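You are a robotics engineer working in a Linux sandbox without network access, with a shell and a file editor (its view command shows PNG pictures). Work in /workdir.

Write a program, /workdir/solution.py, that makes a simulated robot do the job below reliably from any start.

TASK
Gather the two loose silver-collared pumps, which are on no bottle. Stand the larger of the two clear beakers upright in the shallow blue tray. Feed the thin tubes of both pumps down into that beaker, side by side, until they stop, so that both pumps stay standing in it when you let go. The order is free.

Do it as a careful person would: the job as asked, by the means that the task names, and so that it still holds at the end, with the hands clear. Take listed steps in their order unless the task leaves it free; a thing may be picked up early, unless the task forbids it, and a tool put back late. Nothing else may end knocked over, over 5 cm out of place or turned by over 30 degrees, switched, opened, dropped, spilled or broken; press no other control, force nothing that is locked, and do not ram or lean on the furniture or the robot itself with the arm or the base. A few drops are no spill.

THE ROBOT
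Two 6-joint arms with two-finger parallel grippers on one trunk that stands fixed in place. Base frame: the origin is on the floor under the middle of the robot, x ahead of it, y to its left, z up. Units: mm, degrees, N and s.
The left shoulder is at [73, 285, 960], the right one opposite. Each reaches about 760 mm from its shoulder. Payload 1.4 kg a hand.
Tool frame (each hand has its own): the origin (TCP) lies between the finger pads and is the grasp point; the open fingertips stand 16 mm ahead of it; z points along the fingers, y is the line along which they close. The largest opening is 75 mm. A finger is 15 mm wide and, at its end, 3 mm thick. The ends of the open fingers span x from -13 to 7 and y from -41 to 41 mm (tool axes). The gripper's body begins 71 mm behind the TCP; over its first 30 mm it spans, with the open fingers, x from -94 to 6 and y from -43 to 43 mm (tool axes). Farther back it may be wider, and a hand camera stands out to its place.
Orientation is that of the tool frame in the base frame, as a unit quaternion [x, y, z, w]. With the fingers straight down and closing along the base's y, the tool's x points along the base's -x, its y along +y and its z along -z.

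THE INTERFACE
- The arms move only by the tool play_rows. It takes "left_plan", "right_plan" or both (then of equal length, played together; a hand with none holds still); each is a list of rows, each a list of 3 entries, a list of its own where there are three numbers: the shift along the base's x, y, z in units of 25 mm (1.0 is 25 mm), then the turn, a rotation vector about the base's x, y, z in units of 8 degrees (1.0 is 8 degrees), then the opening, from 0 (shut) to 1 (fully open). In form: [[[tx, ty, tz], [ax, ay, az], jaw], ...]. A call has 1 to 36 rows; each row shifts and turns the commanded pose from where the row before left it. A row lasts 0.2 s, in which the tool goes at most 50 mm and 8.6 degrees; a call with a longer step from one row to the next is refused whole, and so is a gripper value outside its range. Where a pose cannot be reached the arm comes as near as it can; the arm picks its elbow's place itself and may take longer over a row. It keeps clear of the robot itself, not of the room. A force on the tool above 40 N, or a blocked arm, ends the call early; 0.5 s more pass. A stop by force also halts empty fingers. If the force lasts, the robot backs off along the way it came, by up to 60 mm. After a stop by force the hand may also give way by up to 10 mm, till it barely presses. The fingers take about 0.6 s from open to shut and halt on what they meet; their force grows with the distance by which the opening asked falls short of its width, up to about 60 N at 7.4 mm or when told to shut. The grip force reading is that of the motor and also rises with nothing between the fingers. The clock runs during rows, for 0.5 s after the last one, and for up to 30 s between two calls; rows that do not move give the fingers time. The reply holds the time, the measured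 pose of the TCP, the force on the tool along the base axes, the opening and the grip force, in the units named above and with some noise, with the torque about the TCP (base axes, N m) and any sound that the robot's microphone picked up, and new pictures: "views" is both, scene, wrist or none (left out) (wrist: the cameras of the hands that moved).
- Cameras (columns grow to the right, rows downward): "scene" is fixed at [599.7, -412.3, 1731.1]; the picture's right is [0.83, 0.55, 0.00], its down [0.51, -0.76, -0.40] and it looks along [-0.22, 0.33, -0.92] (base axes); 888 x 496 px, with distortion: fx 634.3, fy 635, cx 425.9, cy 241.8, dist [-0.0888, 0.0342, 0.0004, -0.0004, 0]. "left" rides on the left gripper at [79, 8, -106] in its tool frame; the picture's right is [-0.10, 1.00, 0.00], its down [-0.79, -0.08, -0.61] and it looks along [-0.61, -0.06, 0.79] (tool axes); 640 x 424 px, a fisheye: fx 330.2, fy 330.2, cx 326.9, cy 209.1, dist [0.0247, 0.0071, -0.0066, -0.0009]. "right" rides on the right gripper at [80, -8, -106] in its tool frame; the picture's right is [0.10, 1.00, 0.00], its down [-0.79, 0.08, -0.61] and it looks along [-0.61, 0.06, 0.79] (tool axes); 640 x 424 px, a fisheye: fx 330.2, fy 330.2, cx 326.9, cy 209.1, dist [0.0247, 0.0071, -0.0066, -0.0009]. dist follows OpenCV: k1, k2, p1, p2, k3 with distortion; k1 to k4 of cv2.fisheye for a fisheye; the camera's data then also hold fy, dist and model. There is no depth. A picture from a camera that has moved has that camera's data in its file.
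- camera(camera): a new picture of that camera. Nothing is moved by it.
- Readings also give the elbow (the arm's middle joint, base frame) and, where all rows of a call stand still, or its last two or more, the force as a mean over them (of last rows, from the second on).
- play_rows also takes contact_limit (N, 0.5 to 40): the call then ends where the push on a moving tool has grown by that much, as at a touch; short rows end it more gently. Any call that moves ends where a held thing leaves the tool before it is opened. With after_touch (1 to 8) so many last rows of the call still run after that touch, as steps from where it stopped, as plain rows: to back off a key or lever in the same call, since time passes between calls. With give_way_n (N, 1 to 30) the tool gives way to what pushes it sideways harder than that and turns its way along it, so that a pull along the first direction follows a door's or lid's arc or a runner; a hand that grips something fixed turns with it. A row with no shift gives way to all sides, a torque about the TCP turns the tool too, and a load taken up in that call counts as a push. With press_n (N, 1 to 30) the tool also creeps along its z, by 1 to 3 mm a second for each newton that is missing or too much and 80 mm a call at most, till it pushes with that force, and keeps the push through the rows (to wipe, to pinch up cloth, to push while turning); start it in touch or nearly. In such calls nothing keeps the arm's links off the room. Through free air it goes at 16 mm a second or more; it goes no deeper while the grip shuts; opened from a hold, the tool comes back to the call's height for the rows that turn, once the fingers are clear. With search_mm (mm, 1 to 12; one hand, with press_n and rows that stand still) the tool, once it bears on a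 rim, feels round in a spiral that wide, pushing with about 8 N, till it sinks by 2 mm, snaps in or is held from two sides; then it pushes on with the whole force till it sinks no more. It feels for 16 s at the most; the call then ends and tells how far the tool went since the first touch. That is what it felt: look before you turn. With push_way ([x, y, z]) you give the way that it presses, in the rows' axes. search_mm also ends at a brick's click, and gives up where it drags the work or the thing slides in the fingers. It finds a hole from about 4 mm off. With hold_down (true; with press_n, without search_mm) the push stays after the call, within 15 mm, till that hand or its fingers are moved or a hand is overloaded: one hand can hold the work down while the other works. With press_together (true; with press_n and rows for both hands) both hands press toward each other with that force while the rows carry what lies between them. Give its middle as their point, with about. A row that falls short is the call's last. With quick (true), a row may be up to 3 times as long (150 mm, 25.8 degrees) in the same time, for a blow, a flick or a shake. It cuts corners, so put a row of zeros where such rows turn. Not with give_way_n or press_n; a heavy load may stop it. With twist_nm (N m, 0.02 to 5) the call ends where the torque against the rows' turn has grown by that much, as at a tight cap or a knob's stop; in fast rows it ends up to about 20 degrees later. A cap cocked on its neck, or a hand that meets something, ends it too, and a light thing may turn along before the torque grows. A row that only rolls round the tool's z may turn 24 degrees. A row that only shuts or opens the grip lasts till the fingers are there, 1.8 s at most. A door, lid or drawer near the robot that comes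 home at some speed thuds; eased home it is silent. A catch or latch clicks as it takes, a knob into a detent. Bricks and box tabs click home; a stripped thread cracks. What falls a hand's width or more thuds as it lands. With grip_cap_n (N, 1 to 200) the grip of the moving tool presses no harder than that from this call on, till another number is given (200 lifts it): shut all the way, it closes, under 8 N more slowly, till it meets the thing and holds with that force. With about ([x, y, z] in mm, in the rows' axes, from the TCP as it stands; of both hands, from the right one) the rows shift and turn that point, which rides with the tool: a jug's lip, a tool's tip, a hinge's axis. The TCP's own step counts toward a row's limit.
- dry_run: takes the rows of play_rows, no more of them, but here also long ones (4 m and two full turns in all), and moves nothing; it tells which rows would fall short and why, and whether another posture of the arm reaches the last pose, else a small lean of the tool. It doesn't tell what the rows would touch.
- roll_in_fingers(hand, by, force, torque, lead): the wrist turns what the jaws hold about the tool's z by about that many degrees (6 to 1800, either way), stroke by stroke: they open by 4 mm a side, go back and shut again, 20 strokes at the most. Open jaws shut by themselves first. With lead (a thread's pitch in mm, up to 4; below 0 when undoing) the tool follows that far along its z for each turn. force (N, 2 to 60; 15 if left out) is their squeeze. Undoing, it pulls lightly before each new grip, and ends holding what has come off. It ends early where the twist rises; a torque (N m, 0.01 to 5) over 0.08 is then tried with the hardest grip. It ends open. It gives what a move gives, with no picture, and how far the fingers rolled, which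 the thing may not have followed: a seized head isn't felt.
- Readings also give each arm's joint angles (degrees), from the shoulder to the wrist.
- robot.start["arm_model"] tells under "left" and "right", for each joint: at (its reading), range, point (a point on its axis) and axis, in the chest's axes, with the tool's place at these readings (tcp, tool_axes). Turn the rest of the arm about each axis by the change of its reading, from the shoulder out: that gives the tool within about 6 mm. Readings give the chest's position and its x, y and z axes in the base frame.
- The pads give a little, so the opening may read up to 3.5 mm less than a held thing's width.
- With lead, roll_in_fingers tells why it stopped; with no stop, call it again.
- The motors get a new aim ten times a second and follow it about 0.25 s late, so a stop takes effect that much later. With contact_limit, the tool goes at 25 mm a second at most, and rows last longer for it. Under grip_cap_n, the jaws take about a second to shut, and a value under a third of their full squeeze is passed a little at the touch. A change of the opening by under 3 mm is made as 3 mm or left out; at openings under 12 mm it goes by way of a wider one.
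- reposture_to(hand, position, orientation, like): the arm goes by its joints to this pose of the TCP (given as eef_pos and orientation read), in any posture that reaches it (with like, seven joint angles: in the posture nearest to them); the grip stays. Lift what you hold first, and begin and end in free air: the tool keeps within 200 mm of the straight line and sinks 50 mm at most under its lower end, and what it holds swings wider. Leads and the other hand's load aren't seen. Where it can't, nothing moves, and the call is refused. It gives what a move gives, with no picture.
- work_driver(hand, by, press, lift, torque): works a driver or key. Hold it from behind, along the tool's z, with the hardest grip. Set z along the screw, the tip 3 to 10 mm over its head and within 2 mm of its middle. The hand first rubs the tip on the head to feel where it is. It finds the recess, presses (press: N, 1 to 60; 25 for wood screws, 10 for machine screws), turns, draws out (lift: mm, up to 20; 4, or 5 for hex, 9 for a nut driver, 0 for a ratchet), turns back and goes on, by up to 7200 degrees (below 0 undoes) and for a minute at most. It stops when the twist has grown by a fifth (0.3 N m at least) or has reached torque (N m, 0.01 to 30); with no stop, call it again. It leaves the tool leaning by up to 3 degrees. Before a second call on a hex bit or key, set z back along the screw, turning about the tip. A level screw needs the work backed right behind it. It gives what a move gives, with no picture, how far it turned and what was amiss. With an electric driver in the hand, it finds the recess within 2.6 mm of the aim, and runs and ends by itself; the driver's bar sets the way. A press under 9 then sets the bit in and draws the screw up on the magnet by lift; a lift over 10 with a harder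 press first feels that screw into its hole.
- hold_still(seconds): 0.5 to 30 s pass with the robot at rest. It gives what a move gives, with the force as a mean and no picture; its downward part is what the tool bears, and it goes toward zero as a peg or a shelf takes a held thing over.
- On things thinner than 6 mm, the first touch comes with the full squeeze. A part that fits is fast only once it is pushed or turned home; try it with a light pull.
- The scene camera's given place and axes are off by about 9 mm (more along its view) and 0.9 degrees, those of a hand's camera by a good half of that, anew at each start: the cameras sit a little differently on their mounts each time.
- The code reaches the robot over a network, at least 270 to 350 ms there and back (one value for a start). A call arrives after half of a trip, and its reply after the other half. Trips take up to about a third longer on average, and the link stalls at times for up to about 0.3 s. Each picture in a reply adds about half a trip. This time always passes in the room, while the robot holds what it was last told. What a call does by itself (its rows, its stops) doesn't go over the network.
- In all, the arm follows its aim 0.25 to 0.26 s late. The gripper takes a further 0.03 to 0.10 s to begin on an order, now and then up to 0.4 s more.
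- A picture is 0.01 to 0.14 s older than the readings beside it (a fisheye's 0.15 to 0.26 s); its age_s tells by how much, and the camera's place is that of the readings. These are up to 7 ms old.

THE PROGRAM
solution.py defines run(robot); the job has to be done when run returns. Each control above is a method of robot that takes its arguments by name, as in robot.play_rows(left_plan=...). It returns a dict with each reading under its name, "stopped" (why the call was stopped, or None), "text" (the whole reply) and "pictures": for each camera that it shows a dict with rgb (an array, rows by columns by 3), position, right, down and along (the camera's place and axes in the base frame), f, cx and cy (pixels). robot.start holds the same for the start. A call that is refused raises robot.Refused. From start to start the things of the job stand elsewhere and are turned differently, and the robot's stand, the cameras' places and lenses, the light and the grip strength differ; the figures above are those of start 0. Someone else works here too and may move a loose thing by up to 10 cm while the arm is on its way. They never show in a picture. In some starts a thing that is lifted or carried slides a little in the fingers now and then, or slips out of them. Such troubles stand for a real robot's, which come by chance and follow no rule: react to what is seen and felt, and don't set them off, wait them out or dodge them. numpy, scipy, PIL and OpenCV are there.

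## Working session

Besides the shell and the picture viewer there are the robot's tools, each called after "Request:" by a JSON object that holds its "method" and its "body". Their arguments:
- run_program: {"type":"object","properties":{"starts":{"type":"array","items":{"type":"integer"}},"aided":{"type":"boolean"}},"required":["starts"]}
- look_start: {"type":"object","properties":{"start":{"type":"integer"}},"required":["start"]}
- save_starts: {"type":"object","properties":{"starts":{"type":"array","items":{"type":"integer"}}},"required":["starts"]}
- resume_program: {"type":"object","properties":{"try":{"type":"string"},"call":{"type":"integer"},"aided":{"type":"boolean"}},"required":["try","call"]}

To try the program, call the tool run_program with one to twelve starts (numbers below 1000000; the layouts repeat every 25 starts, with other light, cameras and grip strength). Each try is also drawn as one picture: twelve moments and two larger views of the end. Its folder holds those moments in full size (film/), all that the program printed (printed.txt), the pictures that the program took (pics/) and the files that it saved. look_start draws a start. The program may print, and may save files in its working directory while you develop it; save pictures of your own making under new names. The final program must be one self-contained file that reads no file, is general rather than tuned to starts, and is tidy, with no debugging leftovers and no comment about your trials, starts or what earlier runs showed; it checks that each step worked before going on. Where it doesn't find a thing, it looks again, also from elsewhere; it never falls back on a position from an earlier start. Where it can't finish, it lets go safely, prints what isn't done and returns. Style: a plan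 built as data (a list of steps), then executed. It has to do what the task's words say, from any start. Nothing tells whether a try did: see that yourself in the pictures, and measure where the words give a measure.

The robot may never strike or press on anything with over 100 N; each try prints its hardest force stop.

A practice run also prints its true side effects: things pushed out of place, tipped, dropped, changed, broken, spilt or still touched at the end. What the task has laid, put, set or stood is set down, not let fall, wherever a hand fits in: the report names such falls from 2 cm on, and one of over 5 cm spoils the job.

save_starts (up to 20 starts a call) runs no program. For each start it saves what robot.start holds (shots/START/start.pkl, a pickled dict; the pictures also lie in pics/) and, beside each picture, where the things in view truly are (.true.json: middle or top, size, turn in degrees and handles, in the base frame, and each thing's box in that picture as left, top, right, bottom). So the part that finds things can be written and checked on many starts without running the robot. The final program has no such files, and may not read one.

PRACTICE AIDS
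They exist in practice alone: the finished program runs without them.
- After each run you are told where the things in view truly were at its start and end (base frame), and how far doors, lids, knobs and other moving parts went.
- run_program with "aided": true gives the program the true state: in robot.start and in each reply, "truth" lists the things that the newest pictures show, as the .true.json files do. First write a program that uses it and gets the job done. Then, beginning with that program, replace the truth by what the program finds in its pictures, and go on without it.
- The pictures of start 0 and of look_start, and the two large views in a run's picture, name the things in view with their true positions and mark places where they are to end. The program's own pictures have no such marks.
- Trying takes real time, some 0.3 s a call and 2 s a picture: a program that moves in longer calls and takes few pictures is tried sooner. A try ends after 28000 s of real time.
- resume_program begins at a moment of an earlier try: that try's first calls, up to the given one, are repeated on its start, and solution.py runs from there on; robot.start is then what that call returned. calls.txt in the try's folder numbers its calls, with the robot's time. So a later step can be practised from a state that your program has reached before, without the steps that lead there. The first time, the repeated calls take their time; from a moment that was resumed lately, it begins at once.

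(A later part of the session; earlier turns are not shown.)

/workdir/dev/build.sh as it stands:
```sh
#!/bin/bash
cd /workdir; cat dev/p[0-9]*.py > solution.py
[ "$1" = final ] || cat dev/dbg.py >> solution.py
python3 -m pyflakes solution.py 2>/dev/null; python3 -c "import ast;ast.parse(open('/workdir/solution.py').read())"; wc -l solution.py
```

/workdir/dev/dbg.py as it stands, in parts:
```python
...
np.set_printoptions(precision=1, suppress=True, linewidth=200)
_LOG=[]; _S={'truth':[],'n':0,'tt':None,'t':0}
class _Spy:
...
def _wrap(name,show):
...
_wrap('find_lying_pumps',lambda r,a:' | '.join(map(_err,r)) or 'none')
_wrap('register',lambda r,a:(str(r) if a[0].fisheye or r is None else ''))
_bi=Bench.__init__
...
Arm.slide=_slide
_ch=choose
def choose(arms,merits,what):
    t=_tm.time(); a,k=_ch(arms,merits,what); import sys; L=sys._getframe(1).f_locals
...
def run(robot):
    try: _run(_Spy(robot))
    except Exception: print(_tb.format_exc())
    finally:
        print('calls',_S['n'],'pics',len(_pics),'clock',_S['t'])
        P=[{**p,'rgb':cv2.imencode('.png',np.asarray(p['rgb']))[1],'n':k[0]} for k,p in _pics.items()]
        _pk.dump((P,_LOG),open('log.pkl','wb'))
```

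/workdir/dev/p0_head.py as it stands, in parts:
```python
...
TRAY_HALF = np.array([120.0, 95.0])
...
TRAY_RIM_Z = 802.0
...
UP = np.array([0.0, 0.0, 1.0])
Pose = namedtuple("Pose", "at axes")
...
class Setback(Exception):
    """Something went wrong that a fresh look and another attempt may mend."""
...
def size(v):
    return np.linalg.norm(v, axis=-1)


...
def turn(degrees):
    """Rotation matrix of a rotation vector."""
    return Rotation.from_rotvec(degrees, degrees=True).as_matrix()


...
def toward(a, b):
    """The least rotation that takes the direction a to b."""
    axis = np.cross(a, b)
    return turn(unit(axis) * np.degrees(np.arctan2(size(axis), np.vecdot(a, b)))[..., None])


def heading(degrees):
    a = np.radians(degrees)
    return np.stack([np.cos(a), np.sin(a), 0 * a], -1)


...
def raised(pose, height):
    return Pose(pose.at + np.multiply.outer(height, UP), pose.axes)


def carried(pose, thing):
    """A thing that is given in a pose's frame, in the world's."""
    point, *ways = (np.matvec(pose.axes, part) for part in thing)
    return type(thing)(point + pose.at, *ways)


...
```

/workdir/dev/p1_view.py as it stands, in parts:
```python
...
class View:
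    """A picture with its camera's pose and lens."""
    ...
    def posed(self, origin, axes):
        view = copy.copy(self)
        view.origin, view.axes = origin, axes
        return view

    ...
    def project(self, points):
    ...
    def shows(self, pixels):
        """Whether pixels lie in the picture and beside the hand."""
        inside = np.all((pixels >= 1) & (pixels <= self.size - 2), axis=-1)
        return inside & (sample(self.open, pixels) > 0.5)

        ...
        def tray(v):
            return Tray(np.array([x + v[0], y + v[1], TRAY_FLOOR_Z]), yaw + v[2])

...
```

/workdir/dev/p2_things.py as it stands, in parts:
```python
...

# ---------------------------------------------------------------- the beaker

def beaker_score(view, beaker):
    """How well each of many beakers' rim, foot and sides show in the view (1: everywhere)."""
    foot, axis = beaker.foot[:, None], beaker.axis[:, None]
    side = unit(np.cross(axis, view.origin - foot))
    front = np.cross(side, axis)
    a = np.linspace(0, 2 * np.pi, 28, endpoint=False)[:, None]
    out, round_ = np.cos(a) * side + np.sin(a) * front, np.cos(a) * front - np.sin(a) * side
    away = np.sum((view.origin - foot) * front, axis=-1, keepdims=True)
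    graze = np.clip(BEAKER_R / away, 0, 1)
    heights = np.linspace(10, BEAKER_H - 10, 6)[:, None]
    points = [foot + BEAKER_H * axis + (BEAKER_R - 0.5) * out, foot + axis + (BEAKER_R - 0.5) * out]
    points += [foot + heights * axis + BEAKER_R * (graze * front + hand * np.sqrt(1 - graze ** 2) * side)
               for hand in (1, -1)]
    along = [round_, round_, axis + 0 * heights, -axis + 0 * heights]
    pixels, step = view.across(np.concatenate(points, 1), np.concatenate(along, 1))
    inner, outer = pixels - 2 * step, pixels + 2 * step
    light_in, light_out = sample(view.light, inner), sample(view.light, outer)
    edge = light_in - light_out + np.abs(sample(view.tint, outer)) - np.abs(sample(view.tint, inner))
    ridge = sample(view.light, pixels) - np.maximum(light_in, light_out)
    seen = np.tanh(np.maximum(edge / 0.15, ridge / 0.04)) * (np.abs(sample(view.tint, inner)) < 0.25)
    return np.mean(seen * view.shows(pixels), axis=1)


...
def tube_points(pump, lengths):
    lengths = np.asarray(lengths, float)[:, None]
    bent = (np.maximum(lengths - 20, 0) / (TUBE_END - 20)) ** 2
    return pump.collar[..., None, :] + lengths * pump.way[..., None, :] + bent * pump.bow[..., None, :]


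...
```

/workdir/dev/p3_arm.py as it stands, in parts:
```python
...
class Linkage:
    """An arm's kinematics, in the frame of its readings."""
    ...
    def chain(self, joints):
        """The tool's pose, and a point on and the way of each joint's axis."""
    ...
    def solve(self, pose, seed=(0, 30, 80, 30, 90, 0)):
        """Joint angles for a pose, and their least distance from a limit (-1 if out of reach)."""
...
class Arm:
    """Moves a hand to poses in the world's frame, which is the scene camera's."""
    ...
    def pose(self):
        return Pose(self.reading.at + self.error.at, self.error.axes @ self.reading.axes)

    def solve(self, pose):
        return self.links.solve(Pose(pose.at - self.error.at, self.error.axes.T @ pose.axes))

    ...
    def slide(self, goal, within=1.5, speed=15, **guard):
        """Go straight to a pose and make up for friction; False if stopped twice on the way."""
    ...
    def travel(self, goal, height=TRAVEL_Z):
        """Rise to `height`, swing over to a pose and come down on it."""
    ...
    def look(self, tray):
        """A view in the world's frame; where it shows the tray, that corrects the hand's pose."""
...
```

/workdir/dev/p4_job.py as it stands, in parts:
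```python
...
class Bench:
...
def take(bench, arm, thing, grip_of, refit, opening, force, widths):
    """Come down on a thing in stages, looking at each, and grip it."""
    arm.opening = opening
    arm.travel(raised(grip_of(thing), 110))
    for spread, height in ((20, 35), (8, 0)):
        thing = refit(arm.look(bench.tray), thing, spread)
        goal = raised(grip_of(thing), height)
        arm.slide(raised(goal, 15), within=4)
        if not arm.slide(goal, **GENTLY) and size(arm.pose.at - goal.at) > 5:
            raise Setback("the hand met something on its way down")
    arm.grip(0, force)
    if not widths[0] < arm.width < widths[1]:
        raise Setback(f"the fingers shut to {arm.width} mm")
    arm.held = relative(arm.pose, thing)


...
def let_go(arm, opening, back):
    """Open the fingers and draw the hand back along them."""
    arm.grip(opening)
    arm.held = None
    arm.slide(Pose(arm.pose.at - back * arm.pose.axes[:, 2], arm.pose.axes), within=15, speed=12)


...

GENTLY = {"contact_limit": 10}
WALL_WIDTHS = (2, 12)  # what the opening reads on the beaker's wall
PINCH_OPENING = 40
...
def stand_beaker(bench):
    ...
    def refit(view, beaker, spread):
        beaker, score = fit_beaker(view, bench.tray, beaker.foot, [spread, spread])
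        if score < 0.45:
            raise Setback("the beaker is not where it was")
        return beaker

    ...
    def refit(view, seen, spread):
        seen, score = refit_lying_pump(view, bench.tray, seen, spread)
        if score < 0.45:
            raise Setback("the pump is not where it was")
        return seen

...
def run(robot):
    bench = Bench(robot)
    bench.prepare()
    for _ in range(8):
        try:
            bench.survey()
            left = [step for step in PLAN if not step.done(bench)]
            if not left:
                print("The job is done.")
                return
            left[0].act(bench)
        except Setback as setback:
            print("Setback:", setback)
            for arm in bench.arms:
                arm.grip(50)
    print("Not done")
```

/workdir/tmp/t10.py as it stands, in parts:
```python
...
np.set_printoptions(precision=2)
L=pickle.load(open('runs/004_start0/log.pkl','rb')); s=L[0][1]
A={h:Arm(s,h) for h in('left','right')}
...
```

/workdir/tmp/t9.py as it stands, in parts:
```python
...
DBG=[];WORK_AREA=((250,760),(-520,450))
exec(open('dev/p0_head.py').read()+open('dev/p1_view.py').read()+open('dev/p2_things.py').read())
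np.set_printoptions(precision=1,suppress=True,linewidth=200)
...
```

View /workdir/runs/006_start0/film.png

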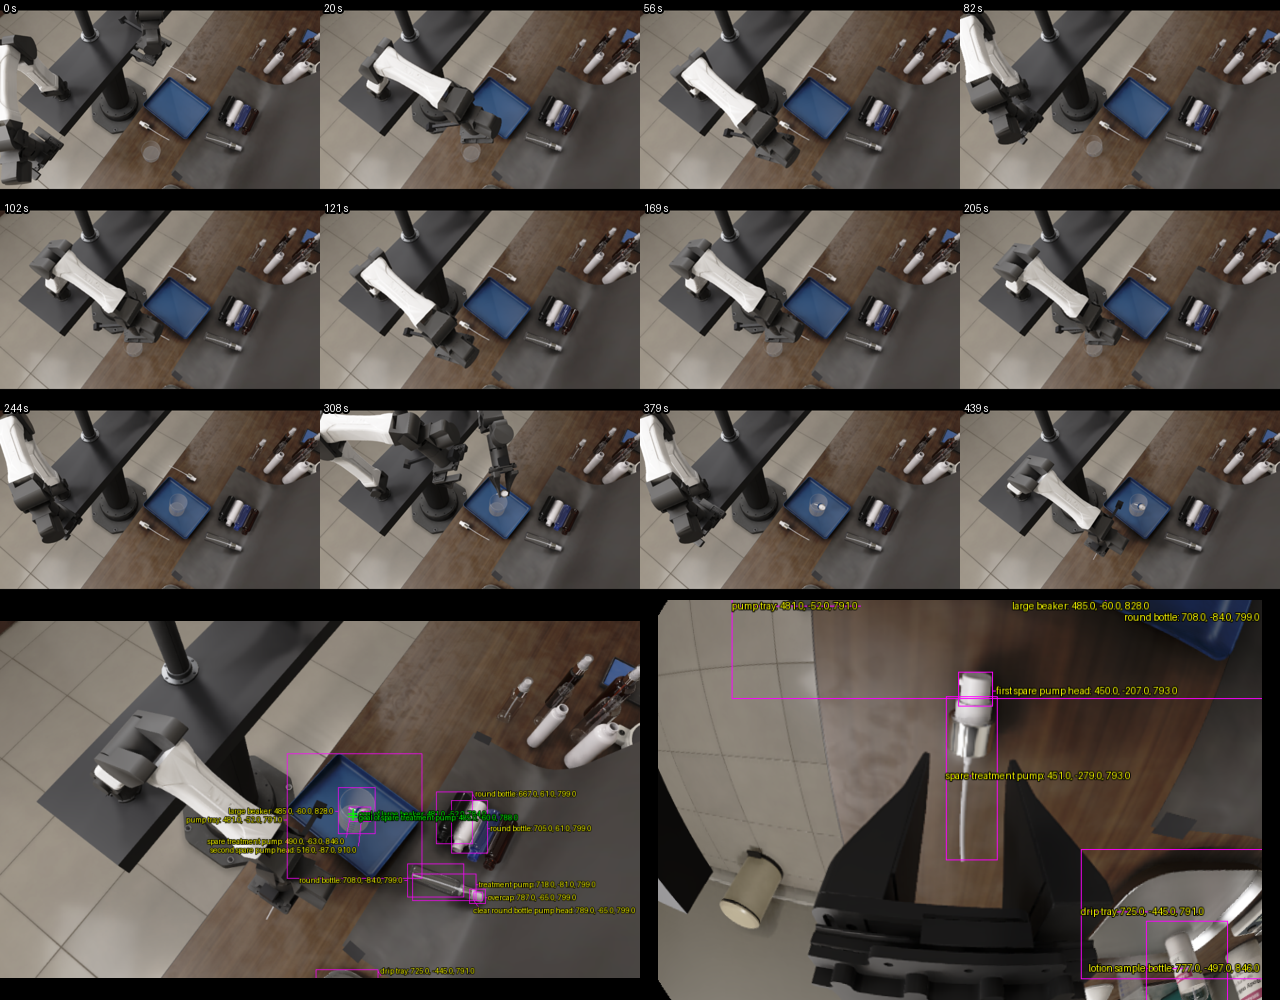

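```bash
cd /workdir; cat > tmp/lg.py <<'E'
# helpers to replay logged fits:  exec(open('tmp/lg.py').read())
import pickle,glob,sys,time,os
exec(''.join(open(f).read() for f in sorted(glob.glob('/workdir/dev/p[0-9]*.py'))))
np.set_printoptions(precision=1,suppress=True,linewidth=200)
class Run:
    def __init__(s,d):
        d=glob.glob('/workdir/runs/%03d_*'%d)[0] if isinstance(d,int) else d
        s.d=d; s.P,s.L=pickle.load(open(d+'/log.pkl','rb'))[:2]
    def rgb(s,k): return cv2.imdecode(s.P[k]['rgb'],1)
    def un(s,a):
        if isinstance(a,tuple) and isinstance(a[0],str):
            if a[0]=='view':
                v=View({**s.P[a[1]],'rgb':s.rgb(a[1])}).posed(a[2],a[3]); v.open=np.unpackbits(a[4])[:v.open.size].reshape(v.open.shape).astype(np.float32); v.rgb=s.rgb(a[1]); v.n=s.P[a[1]]['n']; return v
            return globals()[a[0]](*a[1:])
        if isinstance(a,list): return [s.un(x) for x in a]
        return a
    def calls(s,f,n=None):
        for e in s.L:
            if e['f']==f and (n is None or e['n'] in n): yield e,s.un(e['a']),s.un(e['r'])
def draw(v,things=(),tray=None,sc=1,crop=None,gain=1.3):
    im=cv2.resize(np.clip(v.rgb[...,::-1]*gain,0,255).astype(np.uint8),None,fx=sc,fy=sc,interpolation=cv2.INTER_CUBIC)
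    def dots(P,c):
        for p in v.project(P):
            if np.isfinite(p).all() and abs(p).max()<3000: cv2.circle(im,tuple(np.round((p+.5)*sc-.5).astype(int).tolist()),1,c,-1)
    for c in cv2.findContours((v.open<.5).astype(np.uint8),cv2.RETR_LIST,cv2.CHAIN_APPROX_NONE)[0]: cv2.polylines(im,[(c*sc).astype(np.int32)],True,(255,0,255),1)
    for t in things:
        if isinstance(t,Beaker):
            S=toward(UP,t.axis); ring=35*heading(np.arange(0,360,15.))@S.T
            dots(t.foot+ring,(0,255,0)); dots(t.foot+88*t.axis+ring,(0,255,0))
        else: dots(tube_points(t,[-34,-10,0,10,30,50,70,90,113]),(0,0,255))
    if tray:
        c=np.array([[1,1,0],[-1,1,0],[-1,-1,0],[1,-1,0]])*[*TRAY_HALF,0]@turn(UP*tray.yaw).T+[*tray.centre[:2],TRAY_RIM_Z]
        dots((c+np.linspace(.06,.94,12)[:,None,None]*(np.roll(c,-1,0)-c)).reshape(-1,3),(0,255,255))
    if crop is not None:
        p=((v.project(crop[0])+.5)*sc).astype(int); im=cv2.getRectSubPix(im,(crop[1],crop[2]),(float(p[0]),float(p[1])))
    cv2.putText(im,str(getattr(v,'n','')),(4,16),0,.55,(0,255,255),1)
    return im
def mont(ims,cols,out='/workdir/tmp/m.png',sc=1):
    H=max(i.shape[0] for i in ims);W=max(i.shape[1] for i in ims)
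    ims=[cv2.copyMakeBorder(i,0,H-i.shape[0],0,W-i.shape[1],0) for i in ims]
    while len(ims)%cols: ims.append(ims[0]*0)
    m=np.vstack([np.hstack(ims[k:k+cols]) for k in range(0,len(ims),cols)])
    cv2.imwrite(out,cv2.resize(m,None,fx=sc,fy=sc,interpolation=cv2.INTER_AREA))
E
cat > tmp/t12.py <<'E'
exec(open('tmp/lg.py').read())
R=Run(6); ims=[]
for e,a,r in R.calls('fit_beaker',[7,29]): ims.append(draw(a[0],[r[0]],a[1])); T=a[1]
for e,a,r in R.calls('fit_held_pump',[126,139]): ims+=[draw(v,[r[0]],T) for v in a[0][:2]]
mont(ims,2)
E
python3 tmp/t12.py; grep -m1 -A3 'STOP' runs/006_start0/printed.txt | head -2; sed -n 93,97p runs/006_start0/calls.txt | cut -c1-400
```

```text
  #95 STOP stopped in row 2 (right hand): the force on the tool changed by as much as was asked; the commanded pose now lies on the row's line, as far along as t
  #96 STOP stopped in row 3 (right hand): the force on the tool changed by as much as was asked; the commanded pose now lies on the row's line, as far along as t
93 222.1 s play_rows
94 223.1 s play_rows
95 224.8 s play_rows
96 226.3 s play_rows
97 227.3 s play_rows
```

View /workdir/tmp/m.png

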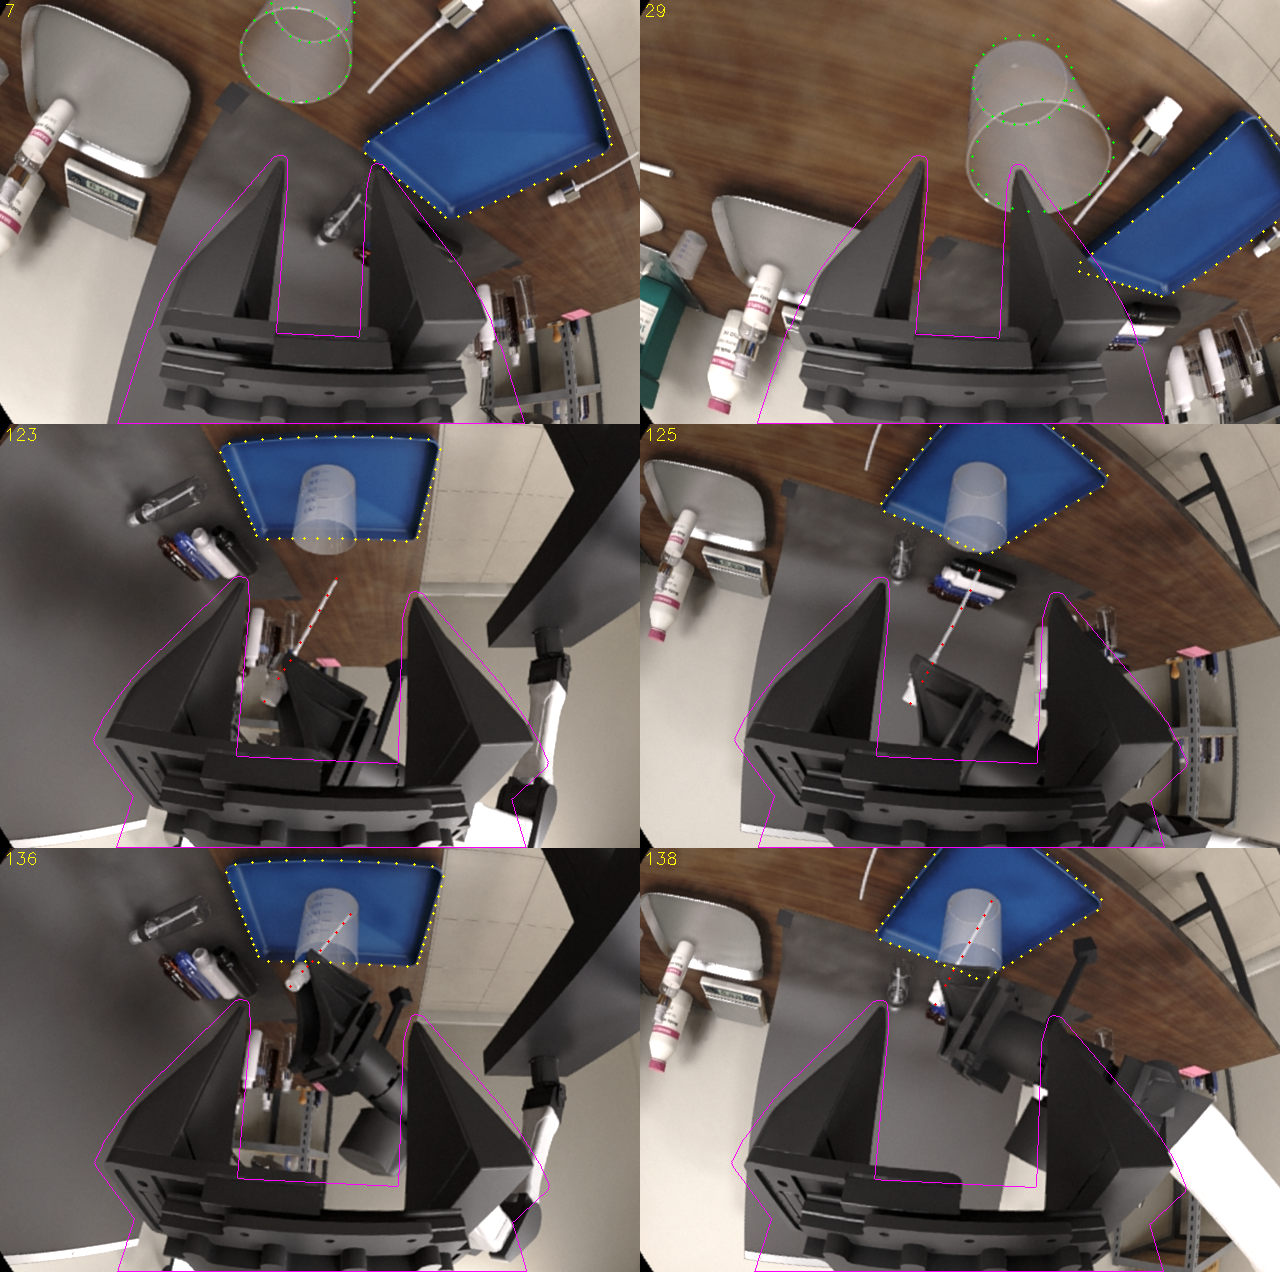

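```bash
cd /workdir; python3 - <<'E'
s=open('dev/p2_things.py').read()
s=s.replace('''    return np.mean(seen * view.shows(pixels), axis=1)
''','''    return visible_mean(seen, view.shows(pixels))
''')
s=s.replace('''# ---------------------------------------------------------------- the beaker
''','''def visible_mean(values, shown):
    """Mean of each row's values that are in sight; it fades where less than half of them are."""
    return np.sum(values * shown, axis=1) / np.maximum(shown.sum(axis=1), shown.shape[1] / 2)


# ---------------------------------------------------------------- the beaker
''')
open('dev/p2_things.py','w').write(s)
s=open('dev/p4_job.py').read()
s=s.replace(", **GENTLY","").replace('GENTLY = {"contact_limit": 10}\n','')
s=s.replace("arm.travel(raised(grip_of(thing), 110))","arm.travel(backed(grip_of(thing), 110))")
s=s.replace('''    for spread, height in ((20, 35), (8, 0)):
        thing = refit(arm.look(bench.tray), thing, spread)
        goal = raised(grip_of(thing), height)
        arm.slide(raised(goal, 15), within=4)
        if not arm.slide(goal) and size(arm.pose.at - goal.at) > 5:
            raise Setback("the hand met something on its way down")
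''','''    thing = refit(arm.look(bench.tray), thing, 20)
    arm.slide(raised(grip_of(thing), 35), within=4)
    thing = refit(arm.look(bench.tray), thing, 8)
    arm.slide(raised(grip_of(thing), 15), within=4)
    if not arm.slide(grip_of(thing)) and size(arm.pose.at - grip_of(thing).at) > 5:
        raise Setback("the hand met something on its way down")
''')
s=s.replace("arm.slide(Pose(arm.pose.at - back * arm.pose.axes[:, 2], arm.pose.axes), within=15, speed=12)","arm.slide(backed(arm.pose, back), within=15, speed=12)")
s=s.replace("for _ in range(8):","for _ in range(12):").replace("if score < 0.45:\n            raise Setback(\"the beaker","if score < 0.35:\n            raise Setback(\"the beaker")
open('dev/p4_job.py','w').write(s)
s=open('dev/p0_head.py').read()
s=s.replace('''def carried(pose''','''def backed(pose, length):
    """The pose, drawn back along the fingers."""
    return Pose(pose.at - length * pose.axes[..., 2], pose.axes)


def carried(pose''')
open('dev/p0_head.py','w').write(s)
s=open('dev/dbg.py').read()
s=s.replace("_ch=choose\n",'''_MOV=[]
_pl=Arm.play
def _play(s,rows,**k):
    p0,q0,l0=s.reading,s.joints,s.lag; r=_pl(s,rows,**k)
    _MOV.append(dict(n=_S['n'],h=s.name,rows=np.array(rows),p0=tuple(p0),p1=tuple(s.reading),q0=q0,q1=s.joints,lag=l0,F=r[s.name+'_ft_force'],w=s.width,gf=r[s.name+'_grip_force'],stop=r['stopped'],text=r['text'] if r['stopped'] or len(r['text'])>900 else '',held=s.held is not None,err=tuple(s.error)))
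    return r
Arm.play=_play
_ch=choose
''').replace("_pk.dump((P,_LOG)","_pk.dump((P,_LOG,_MOV,{k:v for k,v in robot.start.items() if k!='pictures'})")
s=s.replace("_wrap('register',lambda r,a:(str(r) if a[0].fisheye or r is None else ''))","_wrap('register',lambda r,a:(str(r) if r is None or size(r[:3])>12 else ''))")
s=s.replace("        print('calls',","        print('.'*1500); print('calls',")
open('dev/dbg.py','w').write(s)
E
dev/build.sh
```

```text
1174 solution.py
```

Request:
{"method": "run_program", "body": {"starts": [1,2], "aided": true}}

```text
start 1: the program ran to its end; ended at 448 s after 171 calls; force stops 0; side effects: none; picture: runs/007_start1/film.png
truly, at the start (base frame, mm): large beaker middle [525.0, -264.0, 824.0], turned 38.0 degrees; pump tray top [480.0, 10.0, 784.0], turned 0.0 degrees; spare treatment pump middle [468.0, -150.0, 793.0], turned -90.0 degrees; beaker top [525.0, -264.0, 784.0], turned 38.0 degrees; spare treatment pump middle [403.0, 160.0, 793.0], turned 90.0 degrees; second spare pump head middle [475.0, 160.0, 793.0], slid to -0.0 (shut 0.0, open 5.0); pump tray middle [480.0, 10.0, 791.0], turned 0.0 degrees; first spare pump head middle [395.0, -150.0, 793.0], slid to -0.0 (shut 0.0, open 5.0)
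truly, at the end (base frame, mm): large beaker middle [449.0, -15.0, 828.0], turned 36.0 degrees; pump tray top [480.0, 10.0, 784.0], turned 0.0 degrees; spare treatment pump middle [446.0, -3.0, 846.0], turned 69.0 degrees; beaker top [449.0, -15.0, 788.0], turned 36.0 degrees; spare treatment pump middle [450.0, -15.0, 847.0], turned 45.0 degrees; second spare pump head middle [479.0, -41.0, 908.0], slid to -0.0 (shut 0.0, open 5.0); overcap middle [653.0, 435.0, 914.0], turned -78.0 degrees; clear square bottle pump head middle [653.0, 435.0, 916.0], slid to -0.0 (shut 0.0, open 5.0); short treatment pump middle [653.0, 435.0, 848.0], turned -78.0 degrees
truly, parts that move: second spare pump head slides from 0 (shut) to 5 (open) mm: -0 at the start, -0 to -0 on the way, -0 at the end; first spare pump head slides from 0 (shut) to 5 (open) mm: -0 at the start, -0 to -0 on the way, -0 at the end; clear square bottle pump head slides from 0 (shut) to 5 (open) mm: -0 at the start, -0 to -0 on the way, -0 at the end; clear lotion sample bottle pump head slides from 0 (shut) to 5 (open) mm: -0 at the start, -0 to -0 on the way, -0 at the end; clear round bottle pump head slides from 0 (shut) to 5 (open) mm: -0 at the start, -0 to -0 on the way, -0 at the end
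be in right {'yaw': 45, 'lean': 14} 0.2s
  #135 t363 fit_held_pump 0.40 collar [ 476.    41.4 1048.8] brg -138 el -81 bow 5 err [-0.1  4.6 23.5] way [ 5.3  9.2 -2.2] (0.8s)
  #143 t380 fit_held_pump 0.32 collar [467.6  21.1 919.8] brg -137 el -73 bow 5 err [ 2.3  3.6 10.1] way [-1.   4.2 -0.7] (0.7s)
  #148 slide right calls 5 miss [4.4 1.3 7.8] ok True w 26.2
  #153 t400 fit_held_pump 0.46 collar [466.5  20.1 898.6] brg -133 el -75 bow 4 err [-0.9  1.8  1.3] way [ 0.3 -1.8  0.3] (0.8s)
  #158 slide right calls 5 miss [-1.3 -0.4  1.8] ok True w 26.1
  #171 t447 fit_beaker 0.58 foot [447.3 -26.  784. ] err [ 2.1 -1.5  0. ] tilt 0/0 (0.6s)
  #171 t447 find_lying_pumps none (0.4s)
  #171 t447 fit_standing_pump 0.66 collar [461.8   9.9 887. ] brg -135 el -63 bow 7 err [-3.3 51.   0.5] way [  9.7 -76.5  -5.7] (0.2s)
  #171 t447 fit_standing_pump 0.54 collar [467.5 -39.5 886.9] brg 136 el -58 bow 8 err [2.5 1.6 0.4] way [ 2.2  1.7 -0.3] (0.2s)
The job is done.
.......................................................................................................................................................................................................................................................................................................................................................................................................................................................................................................................................................................................................................................................................................................................................................................................................................................................................................................................................................................................................................................................................................................................................................................................................................................................................................................................................................................................................................................................................................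.....................................................................
calls 171 pics 48 clock 447.0

start 2: the program ran to its end; ended at 428 s after 160 calls; force stops 0; side effects: none; picture: runs/007_start2/film.png
truly, at the start (base frame, mm): large beaker middle [549.0, -243.0, 824.0], turned 0.0 degrees; pump tray top [530.0, 10.0, 784.0], turned 0.0 degrees; spare treatment pump middle [518.0, -150.0, 793.0], turned -90.0 degrees; beaker top [549.0, -243.0, 784.0], turned 0.0 degrees; spare treatment pump middle [453.0, 160.0, 793.0], turned 90.0 degrees; second spare pump head middle [525.0, 160.0, 793.0], slid to -0.0 (shut 0.0, open 5.0); pump tray middle [530.0, 10.0, 791.0], turned 0.0 degrees; first spare pump head middle [445.0, -150.0, 793.0], slid to -0.0 (shut 0.0, open 5.0)
truly, at the end (base frame, mm): large beaker middle [529.0, 10.0, 828.0], turned -4.0 degrees; pump tray top [530.0, 10.0, 784.0], turned 0.0 degrees; spare treatment pump middle [539.0, 14.0, 851.0], turned 151.0 degrees; beaker top [529.0, 10.0, 788.0], turned -4.0 degrees; spare treatment pump middle [529.0, 9.0, 846.0], turned -18.0 degrees
truly, parts that move: second spare pump head slides from 0 (shut) to 5 (open) mm: -0 at the start, -0 to -0 on the way, -0 at the end; first spare pump head slides from 0 (shut) to 5 (open) mm: -0 at the start, -0 to -0 on the way, -0 at the end; clear lotion sample bottle pump head slides from 0 (shut) to 5 (open) mm: -0 at the start, -0 to -0 on the way, -0 at the end; clear round bottle pump head slides from 0 (shut) to 5 (open) mm: -0 at the start, -0 to -0 on the way, -0 at the end; clear square bottle pump head slides from 0 (shut) to 5 (open) mm: -0 at the start, -0 to -0 on the way, -0 at the end
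 t345 fit_held_pump 0.38 collar [ 542.3   60.1 1047. ] brg -92 el -68 bow 5 err [-7.5 11.6  2.1] way [ 3.1 -6.6  2.4] (0.8s)
  #136 t368 register [-10.6  -7.2   1.6   0.7   0.5   0.1] (0.1s)
  #137 t368 fit_held_pump 0.41 collar [560.5  38.5 929.8] brg -113 el -71 bow 4 err [-2.5  2.4  1. ] way [-2.1  0.9 -0. ] (0.8s)
  #138 slide right calls 1 miss [-0.   0.3  0.5] ok True w 26.2
  #143 t381 fit_held_pump 0.42 collar [557.   36.8 897.2] brg -102 el -68 bow 5 err [-2.7  3.   2. ] way [ 0.2 -1.7  0.6] (0.8s)
  #148 slide right calls 5 miss [1.6 1.  3. ] ok True w 26.2
  #154 t405 register [-11.6  -6.    0.8   0.4   0.3  -0.1] (0.1s)
  #160 t427 fit_beaker 0.66 foot [524.8  16.5 784. ] err [-1.2 -0.1  0. ] tilt 0/0 (0.7s)
  #160 t427 find_lying_pumps none (0.4s)
  #160 t427 fit_standing_pump 0.56 collar [562.3  50.5 874.3] brg -137 el -50 bow 2 (0.2s)
  #160 t427 fit_standing_pump 0.56 collar [536.3  -5.5 886.6] brg 123 el -58 bow 4 (0.2s)
The job is done.
.......................................................................................................................................................................................................................................................................................................................................................................................................................................................................................................................................................................................................................................................................................................................................................................................................................................................................................................................................................................................................................................................................................................................................................................................................................................................................................................................................................................................................................................................................................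.....................................................................
calls 160 pics 45 clock 427.4
```

```bash
cd /workdir; python3 - <<'E'
s=open('dev/dbg.py').read()
s=s.replace("        print('.'*1500); print('calls',","        print('calls',")
s=s.replace("_LOG=[];","""import builtins as _b
_F=open('dbg.txt','w')
def print(*a):
    _b.print(*a,file=_F,flush=True)
    if not str(a[0]).startswith(('  #','CHOOSE')): _b.print(*a)
_LOG=[];""")
open('dev/dbg.py','w').write(s)
E
cut -c1-150 runs/007_start1/printed.txt | grep -v '^\.\.\.' | head -64
cat > tmp/t12.py <<'E'
exec(open('tmp/lg.py').read())
R=Run('runs/007_start1'); ims=[]
T=next(R.calls('fit_beaker'))[1][1]
for e,a,r in R.calls('fit_held_pump',[135,143,153]): ims+=[draw(v,[r[0]],T,sc=2,crop=(a[1].collar+40*a[1].way,420,420)) for v in a[0]]
mont(ims,3)
E
python3 tmp/t12.py
```

```text
  #5 t10 fit_beaker 0.60 foot [ 522.2 -270.2  780. ] err [-1.4  2.4  0. ] tilt 0/0 (0.7s)
  #5 t10 find_lying_pumps collar [ 418.9 -157.9  793. ] brg 1 el 0 bow 5 err [0.9 1.9 0. ] way [ 0.  -0.1  0. ] | collar [445.  150.3 793. ] brg -180 
CHOOSE take the beaker right {'side': -1, 'yaw': 30, 'pitch': 20, 'swing': 0} 0.4s
  #7 t20 fit_beaker 0.58 foot [ 522.3 -271.3  780. ] err [-1.3  1.4  0. ] tilt 0/0 (0.1s)
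  #11 t28 fit_beaker 0.11 foot [ 524.7 -269.9  780. ] err [97.1 -6.3  0. ] tilt 0/0 (0.1s)
Setback: the beaker is not where it was
  #16 t41 fit_beaker 0.67 foot [ 424.7 -260.7  780. ] err [-2.8  3.   0. ] tilt 0/0 (0.6s)
  #16 t41 find_lying_pumps collar [ 418.8 -157.8  793. ] brg 0 el 0 bow 5 err [0.9 1.9 0. ] way [ 0.  -0.5  0. ] | collar [445.  150.2 793. ] brg -180
CHOOSE take the beaker right {'side': -1, 'yaw': 30, 'pitch': 20, 'swing': 0} 0.4s
  #18 t49 fit_beaker 0.58 foot [ 426.3 -260.7  780. ] err [-1.2  3.   0. ] tilt 0/0 (0.1s)
  #20 t54 fit_beaker 0.52 foot [ 425.8 -261.3  780. ] err [-1.6  2.3  0. ] tilt 0/0 (0.1s)
  #23 slide right calls 2 miss [-0.1 -0.1 -1.1] ok True w 40.0
  #26 t67 fit_held_beaker 0.60 foot [ 429.  -262.3  820.7] err [ 0.7  3.  -1.4] tilt 3/3 (0.3s)
  #28 t74 fit_held_beaker 0.60 foot [476.8 -12.2 828.2] err [ 1.9 -0.   1.1] tilt 5/2 (0.3s)
  #31 t80 fit_held_beaker 0.60 foot [476.3   0.6 795.2] err [ 2.5 -0.3  1.2] tilt 0/4 (0.3s)
  #36 slide right calls 5 miss [0.5 1.5 2.4] ok True w 5.0
  #41 t103 fit_beaker 0.68 foot [464.2   1.  784. ] err [ 0.3 -0.6  0. ] tilt 0/0 (0.7s)
  #41 t103 find_lying_pumps collar [ 418.9 -158.   793. ] brg 0 el 0 bow 5 err [0.9 1.8 0. ] way [ 0.  -0.5  0. ] | collar [445.1 150.2 793. ] brg 180
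CHOOSE take a pump left {'pitch': 0, 'which': 1} 1.7s
  #44 t115 refit_lying_pump 0.78 collar [443.9 150.5 793. ] brg -180 el 0 bow 5 err [-0. -0.  0.] way [-0.   0.3  0. ] (0.1s)
  #46 t119 refit_lying_pump 0.74 collar [443.4 150.6 793. ] brg -179 el -0 bow 5 err [-0.5  0.1  0. ] way [ 0.  -0.1 -0. ] (0.1s)
  #51 slide left calls 4 miss [-0.4 -0.6 -0.6] ok True w 49.9
CHOOSE feed the tube in left {'yaw': -45, 'lean': 24} 0.2s
  #58 t159 register [10.  -7.2 -7.8 -1.   0.3  1.3] (0.1s)
  #59 t159 fit_held_pump 0.56 collar [ 492.4  -30.7 1009.2] brg 131 el -63 bow 3 err [ 0.  -2.2  0.1] way [-2.4 -0.1  0.7] (0.8s)
  #68 t180 register [-9.9 10.   7.7  1.   0.1 -0.9] (0.1s)
  #69 t180 fit_held_pump 0.56 collar [487.5 -20.  931.9] brg 131 el -65 bow 4 err [ 0.9 -2.   1.1] way [-1.6 -0.4  0.3] (0.8s)
  #70 slide left calls 1 miss [ 0.5 -0.2  1.2] ok True w 26.1
  #74 t193 register [ 9.8 -9.8 -7.8 -1.1  0.2  0.9] (0.1s)
  #75 t193 fit_held_pump 0.52 collar [481.3 -13.4 892.8] brg 135 el -66 bow 0 err [ 0.4 -0.2  1.1] way [-4.4 -3.7  0. ] (0.8s)
  #80 slide left calls 5 miss [2.3 0.3 2.2] ok True w 26.1
  #86 t219 register [-11.3   9.7   7.6   1.1  -0.2  -0.9] (0.1s)
  #92 t239 fit_beaker 0.64 foot [466.6  -0.3 784. ] err [ 0.6 -0.1  0. ] tilt 0/0 (0.7s)
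  #92 t239 find_lying_pumps collar [ 419. -158.  793.] brg 0 el 0 bow 5 err [0.9 1.7 0. ] way [ 0.  -0.3  0. ] (0.5s)
  #92 t239 fit_standing_pump 0.55 collar [482.3 -18.7 887.6] brg 131 el -59 bow 5 err [ 64.2 141.   94.6] way [-151.4   43.1  -96.6] (0.3s)
CHOOSE turn the pump round right {'pitch': 0, 'x': -30, 'y': -180, 'way': 270} 1.9s
  #95 t252 refit_lying_pump 0.96 collar [ 419.9 -158.8  793. ] brg 0 el 0 bow 6 err [1.8 0.9 0. ] way [ 0.  -0.5  0. ] (0.1s)
  #97 t256 refit_lying_pump 0.97 collar [ 418.8 -159.   793. ] brg 0 el 0 bow 6 err [0.7 0.7 0. ] way [ 0.  -0.6  0. ] (0.1s)
  #103 slide right calls 5 miss [ 0.4  1.8 -0.1] ok True w 49.8
  #108 t281 register None (0.0s)
  #113 slide right calls 5 miss [ 0.2 -0.7  0.3] ok True w 26.1
  #118 t306 fit_beaker 0.63 foot [466.1  -0.1 784. ] err [0.2 0.1 0. ] tilt 0/0 (0.7s)
  #118 t306 find_lying_pumps collar [ 444.6 -177.1  793. ] brg -89 el -0 bow 4 err [-0.1  2.8  0. ] way [ 0.4  0.  -0. ] (0.5s)
  #118 t306 fit_standing_pump 0.56 collar [481.  -18.5 888.1] brg 135 el -58 bow 7 err [ 36.3 161.5  95.1] way [-43.5 156.  -95.5] (0.3s)
CHOOSE take a pump right {'pitch': 0, 'which': 0} 1.7s
  #122 t322 refit_lying_pump 0.75 collar [ 444.2 -178.5  793. ] brg -89 el -0 bow 3 err [-0.5  1.4  0. ] way [ 0.4  0.  -0. ] (0.1s)
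  #124 t326 refit_lying_pump 0.74 collar [ 444.4 -178.6  793. ] brg -89 el -0 bow 3 err [-0.3  1.4  0. ] way [ 0.6  0.  -0. ] (0.1s)
  #126 slide right calls 1 miss [-0.9  0.1  0.3] ok True w 50.1
CHOOSE feed the tube in right {'yaw': 45, 'lean': 14} 0.2s
  #135 t363 fit_held_pump 0.40 collar [ 476.    41.4 1048.8] brg -138 el -81 bow 5 err [-0.1  4.6 23.5] way [ 5.3  9.2 -2.2] (0.8s)
  #143 t380 fit_held_pump 0.32 collar [467.6  21.1 919.8] brg -137 el -73 bow 5 err [ 2.3  3.6 10.1] way [-1.   4.2 -0.7] (0.7s)
  #148 slide right calls 5 miss [4.4 1.3 7.8] ok True w 26.2
  #153 t400 fit_held_pump 0.46 collar [466.5  20.1 898.6] brg -133 el -75 bow 4 err [-0.9  1.8  1.3] way [ 0.3 -1.8  0.3] (0.8s)
  #158 slide right calls 5 miss [-1.3 -0.4  1.8] ok True w 26.1
  #171 t447 fit_beaker 0.58 foot [447.3 -26.  784. ] err [ 2.1 -1.5  0. ] tilt 0/0 (0.6s)
  #171 t447 find_lying_pumps none (0.4s)
  #171 t447 fit_standing_pump 0.66 collar [461.8   9.9 887. ] brg -135 el -63 bow 7 err [-3.3 51.   0.5] way [  9.7 -76.5  -5.7] (0.2s)
  #171 t447 fit_standing_pump 0.54 collar [467.5 -39.5 886.9] brg 136 el -58 bow 8 err [2.5 1.6 0.4] way [ 2.2  1.7 -0.3] (0.2s)
The job is done.
calls 171 pics 48 clock 447.0
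```

View /workdir/tmp/m.png

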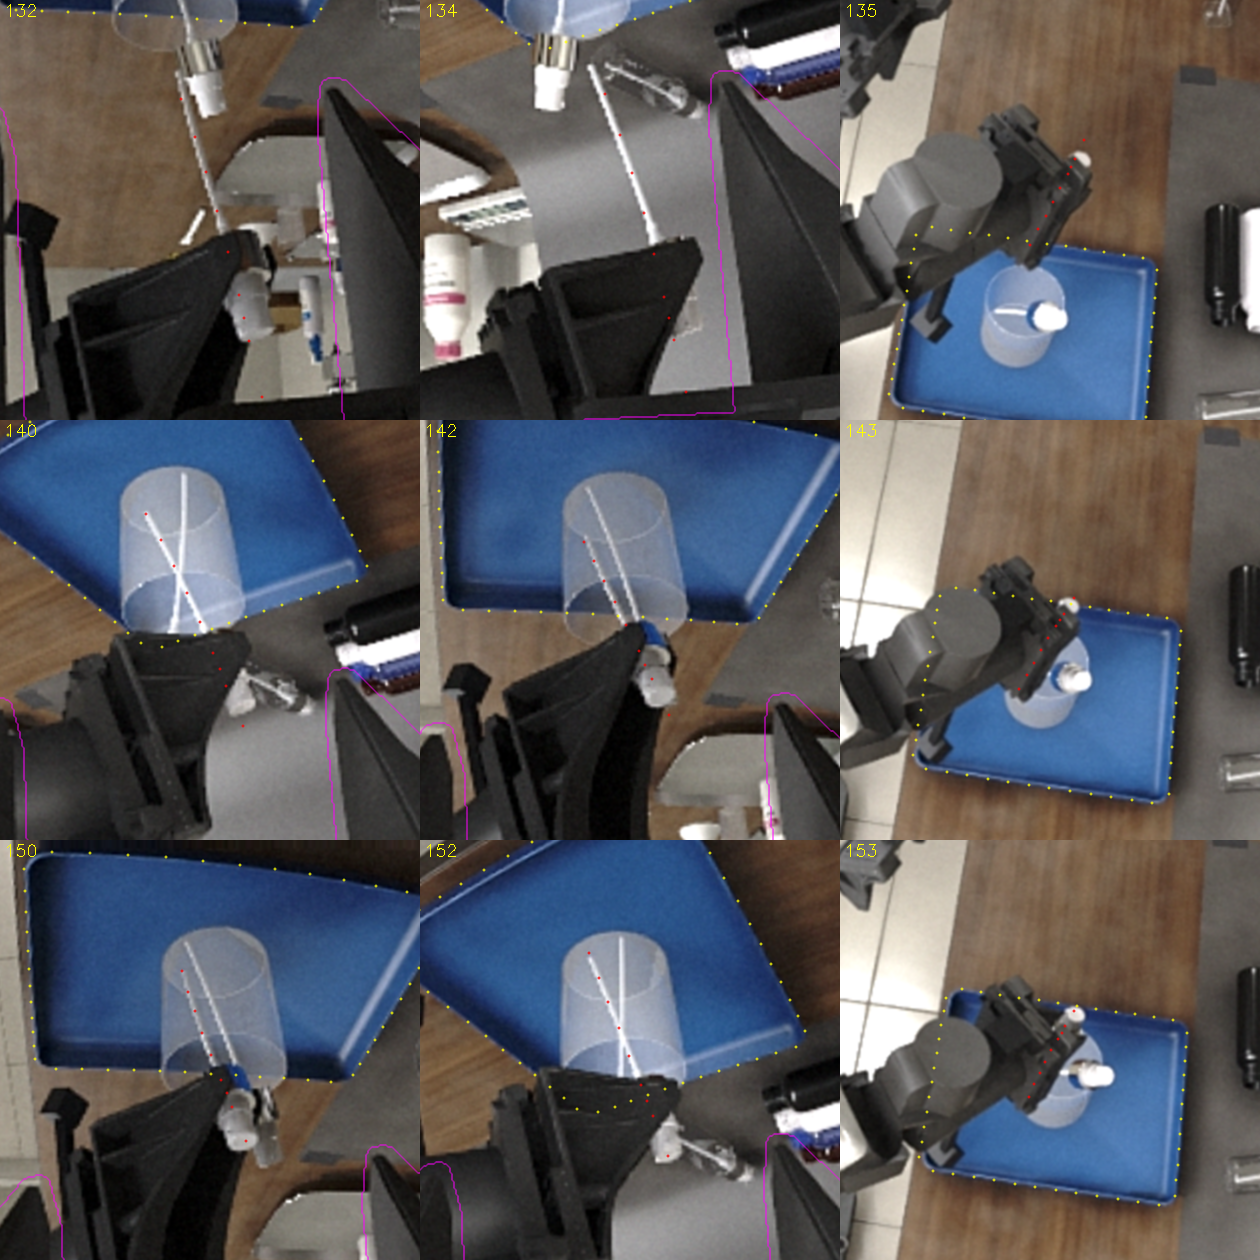

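```bash
cd /workdir; cat > tmp/t13.py <<'E'
exec(open('tmp/lg.py').read())
P,L,M,S=pickle.load(open(sys.argv[1]+'/log.pkl','rb'))
rng=[tuple(map(int,a.split('-'))) for a in sys.argv[2:]]
f=lambda v,n=2:' '.join('%5.*f'%(n,x) for x in v)
for m in M:
    if not any(a<=m['n']<=b for a,b in rng): continue
    K=Linkage(S,m['h']); p=K.chain(m['q0']+m['lag'])[0]; at,ax=p
    for sh,sp in m['rows']: at=at+sh; ax=turn(sp)@ax
    qc=K.solve(Pose(at,ax),m['q1'])[0]
    print(m['n'],m['h'][0],'cmd',f((qc-m['q0']-m['lag'])[:4]),'| got',f((m['q1']-m['q0'])[:4]),'| dp',f(m['p1'][0]-m['p0'][0],1),'| F',f(m['F'],1),'w',m['w'])
E
python3 tmp/t13.py runs/007_start1 27-38 47-52 76-82 98-104 144-148
```

```text
27 r cmd 27.71 43.00 -65.25 24.50 | got 27.55 41.27 -65.05 24.27 | dp  51.6 259.6   8.0 | F  -5.2  -5.4  -1.9 w 5.0
28 r cmd  0.00 -0.03  0.06 -0.04 | got  0.00  0.00 -0.00  0.00 | dp   0.0   0.0   0.0 | F  -5.7  -5.0  -2.4 w 5.0
29 r cmd  1.54 -6.88 20.06 -18.37 | got  1.52 -5.49 19.70 -18.04 | dp  -8.2   7.5 -39.7 | F   5.0   4.8   0.4 w 5.0
30 r cmd  0.01 -0.29 -2.23  1.26 | got  0.01 -0.17 -1.44  0.94 | dp   2.1   2.3   8.3 | F  -0.8  -0.2  -2.4 w 5.0
31 r cmd -0.00 -0.00  0.00 -0.00 | got  0.03 -0.10  0.18 -0.18 | dp   0.0   0.1   0.1 | F   0.0  -1.2  -3.1 w 5.0
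32 r cmd  0.06  1.65  2.83 -2.75 | got  0.15  0.18  1.79 -2.34 | dp   0.0   1.5  -8.8 | F  -3.8  -3.6   1.0 w 5.0
33 r cmd -0.61  0.24  0.25 -0.09 | got -0.26 -0.07  0.20 -0.15 | dp   1.3  -1.8  -0.3 | F  -2.5  -3.1   2.5 w 5.0
34 r cmd  0.60  0.31  0.05  0.06 | got  0.27  0.03 -0.02 -0.03 | dp  -1.6   2.1  -0.1 | F  -2.5  -3.2   1.8 w 5.0
35 r cmd -0.60  0.28  0.07  0.73 | got -0.26  0.01  0.00 -0.04 | dp   1.6  -1.6  -0.1 | F   2.3   3.9   5.2 w 5.0
36 r cmd  0.60  0.27  0.07  0.13 | got  0.19  0.12 -0.12  0.07 | dp  -1.3   1.6  -0.5 | F   0.8   0.6   4.0 w 5.0
37 r cmd  0.00 -0.00  0.00 -0.00 | got -0.03 -0.13 -0.09  0.11 | dp   0.4  -0.2   1.5 | F   3.3   3.4   1.0 w 30.1
38 r cmd  0.38 -8.72  0.55  6.54 | got  0.52 -9.23  7.27  0.99 | dp -22.5 -15.2  37.7 | F   2.6   2.0   0.6 w 30.1
47 l cmd -0.00  1.74  2.24 -3.94 | got -0.15  1.48  2.29 -3.90 | dp   0.3  -0.4 -20.8 | F  -1.3  -1.3   0.6 w 49.9
48 l cmd  0.55  1.56  1.21 -2.59 | got  0.23  1.12  2.22 -3.31 | dp  -2.3  -0.9 -17.6 | F  -0.2   1.3   1.4 w 49.9
49 l cmd -0.08  0.43 -1.28  1.51 | got  0.07  0.62 -0.89  1.25 | dp  -1.5   1.3  -0.4 | F  -5.5   2.1   0.2 w 49.9
50 l cmd -0.52 -1.65 -0.12 -0.80 | got -0.25  0.21 -1.03 -0.01 | dp   5.5  -0.4   2.1 | F  -1.1  -0.1  -0.9 w 49.9
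51 l cmd  0.60 -0.38  1.42 -0.51 | got  0.23 -0.41  1.08 -0.71 | dp  -2.4  -0.7  -1.4 | F   4.4  -1.6  -0.3 w 49.9
52 l cmd -0.00  0.00 -0.01  0.01 | got  0.09 -0.36  0.30  0.09 | dp  -1.2   0.1   1.5 | F   2.3   0.6  -0.5 w 26.2
76 l cmd  0.17  0.36 -1.52  1.06 | got  0.04  0.46 -0.94  0.66 | dp   1.7  -2.4   0.1 | F  -3.5   2.3   1.0 w 26.1
77 l cmd  0.08 -1.10  1.31 -0.80 | got  0.02 -0.00  0.30 -0.68 | dp  -0.5  -0.6   0.4 | F   3.4  -1.4  -0.1 w 26.1
78 l cmd  0.06 -0.09  0.40  0.80 | got  0.11 -0.15  0.53 -0.65 | dp  -0.7   0.7  -0.1 | F   3.8  -2.0   0.3 w 26.1
79 l cmd -0.04  0.06 -1.70  0.92 | got  0.10 -0.04 -0.77  1.63 | dp  -0.5  -1.1  -0.1 | F  -1.0   0.9  -1.4 w 26.1
80 l cmd -0.71  1.13  1.30 -1.20 | got -0.23  0.09  0.41 -0.86 | dp   1.3   2.1  -0.6 | F   0.2  -0.5   3.6 w 26.1
81 l cmd  0.00 -0.00 -0.00  0.00 | got -0.20  0.01 -0.02  0.49 | dp  -0.5   1.3  -1.6 | F  -1.5  -0.2   1.6 w 37.1
82 l cmd -2.53 -16.75 13.34  3.17 | got -2.38 -15.40 13.80  2.22 | dp -46.7  46.6  23.8 | F   2.2  -2.5  -0.6 w 37.1
98 r cmd  0.06  1.53  2.36 -4.00 | got -0.05  1.41  2.64 -4.38 | dp  -0.4   0.4 -20.9 | F  -0.2  -0.5   1.6 w 49.8
99 r cmd  0.25  1.56  0.94 -2.26 | got  0.25  1.69  1.09 -2.04 | dp  -2.7  -0.4 -15.9 | F  -0.9  -1.3   1.3 w 49.8
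100 r cmd -0.60 -1.22 -1.31 -0.21 | got -0.30 -0.10 -0.97 -0.06 | dp   6.8   0.9   3.9 | F  -1.2  -0.4  -0.3 w 49.8
101 r cmd  0.60 -0.03  1.30 -0.16 | got  0.30 -0.09  1.01 -0.86 | dp  -3.5   2.2  -3.2 | F   4.1   1.0  -0.7 w 49.8
102 r cmd -0.60  0.06 -1.30  0.97 | got -0.31  0.00 -0.94  1.14 | dp   2.3  -2.9   3.7 | F   1.5   0.7  -1.4 w 49.8
103 r cmd  0.60  0.06  1.29 -0.79 | got  0.32  0.08  0.70 -0.64 | dp  -2.9   2.3  -3.2 | F   2.9   0.9  -0.7 w 49.8
104 r cmd -0.00  0.00 -0.00  0.00 | got  0.08 -0.19  0.34 -0.14 | dp  -1.1   0.2   0.0 | F   0.9   0.7   0.9 w 26.1
144 r cmd -0.77  4.78  4.72 -13.21 | got -0.60  4.27  4.58 -14.36 | dp  -1.3  -3.2 -12.4 | F  -0.2   0.5   3.8 w 26.2
145 r cmd  0.60  0.51  0.14  1.94 | got  0.25  0.11  0.09 -0.27 | dp  -1.5   1.6  -0.5 | F  -1.3  -2.3   3.5 w 26.2
146 r cmd  0.15  0.39  0.05  1.42 | got  0.11  0.11 -0.10  0.04 | dp   0.0   0.6  -0.5 | F  -2.3  -2.1   6.6 w 26.2
147 r cmd  0.04  0.28  0.14  1.38 | got  0.22  0.31 -0.30 -0.00 | dp   0.4   1.6  -0.7 | F  -0.2   1.1   5.0 w 26.2
148 r cmd -0.79 -0.03  0.45  1.38 | got -0.57 -0.03 -0.17  0.46 | dp   1.5  -1.9  -0.4 | F   0.1   0.2   5.6 w 26.2
```

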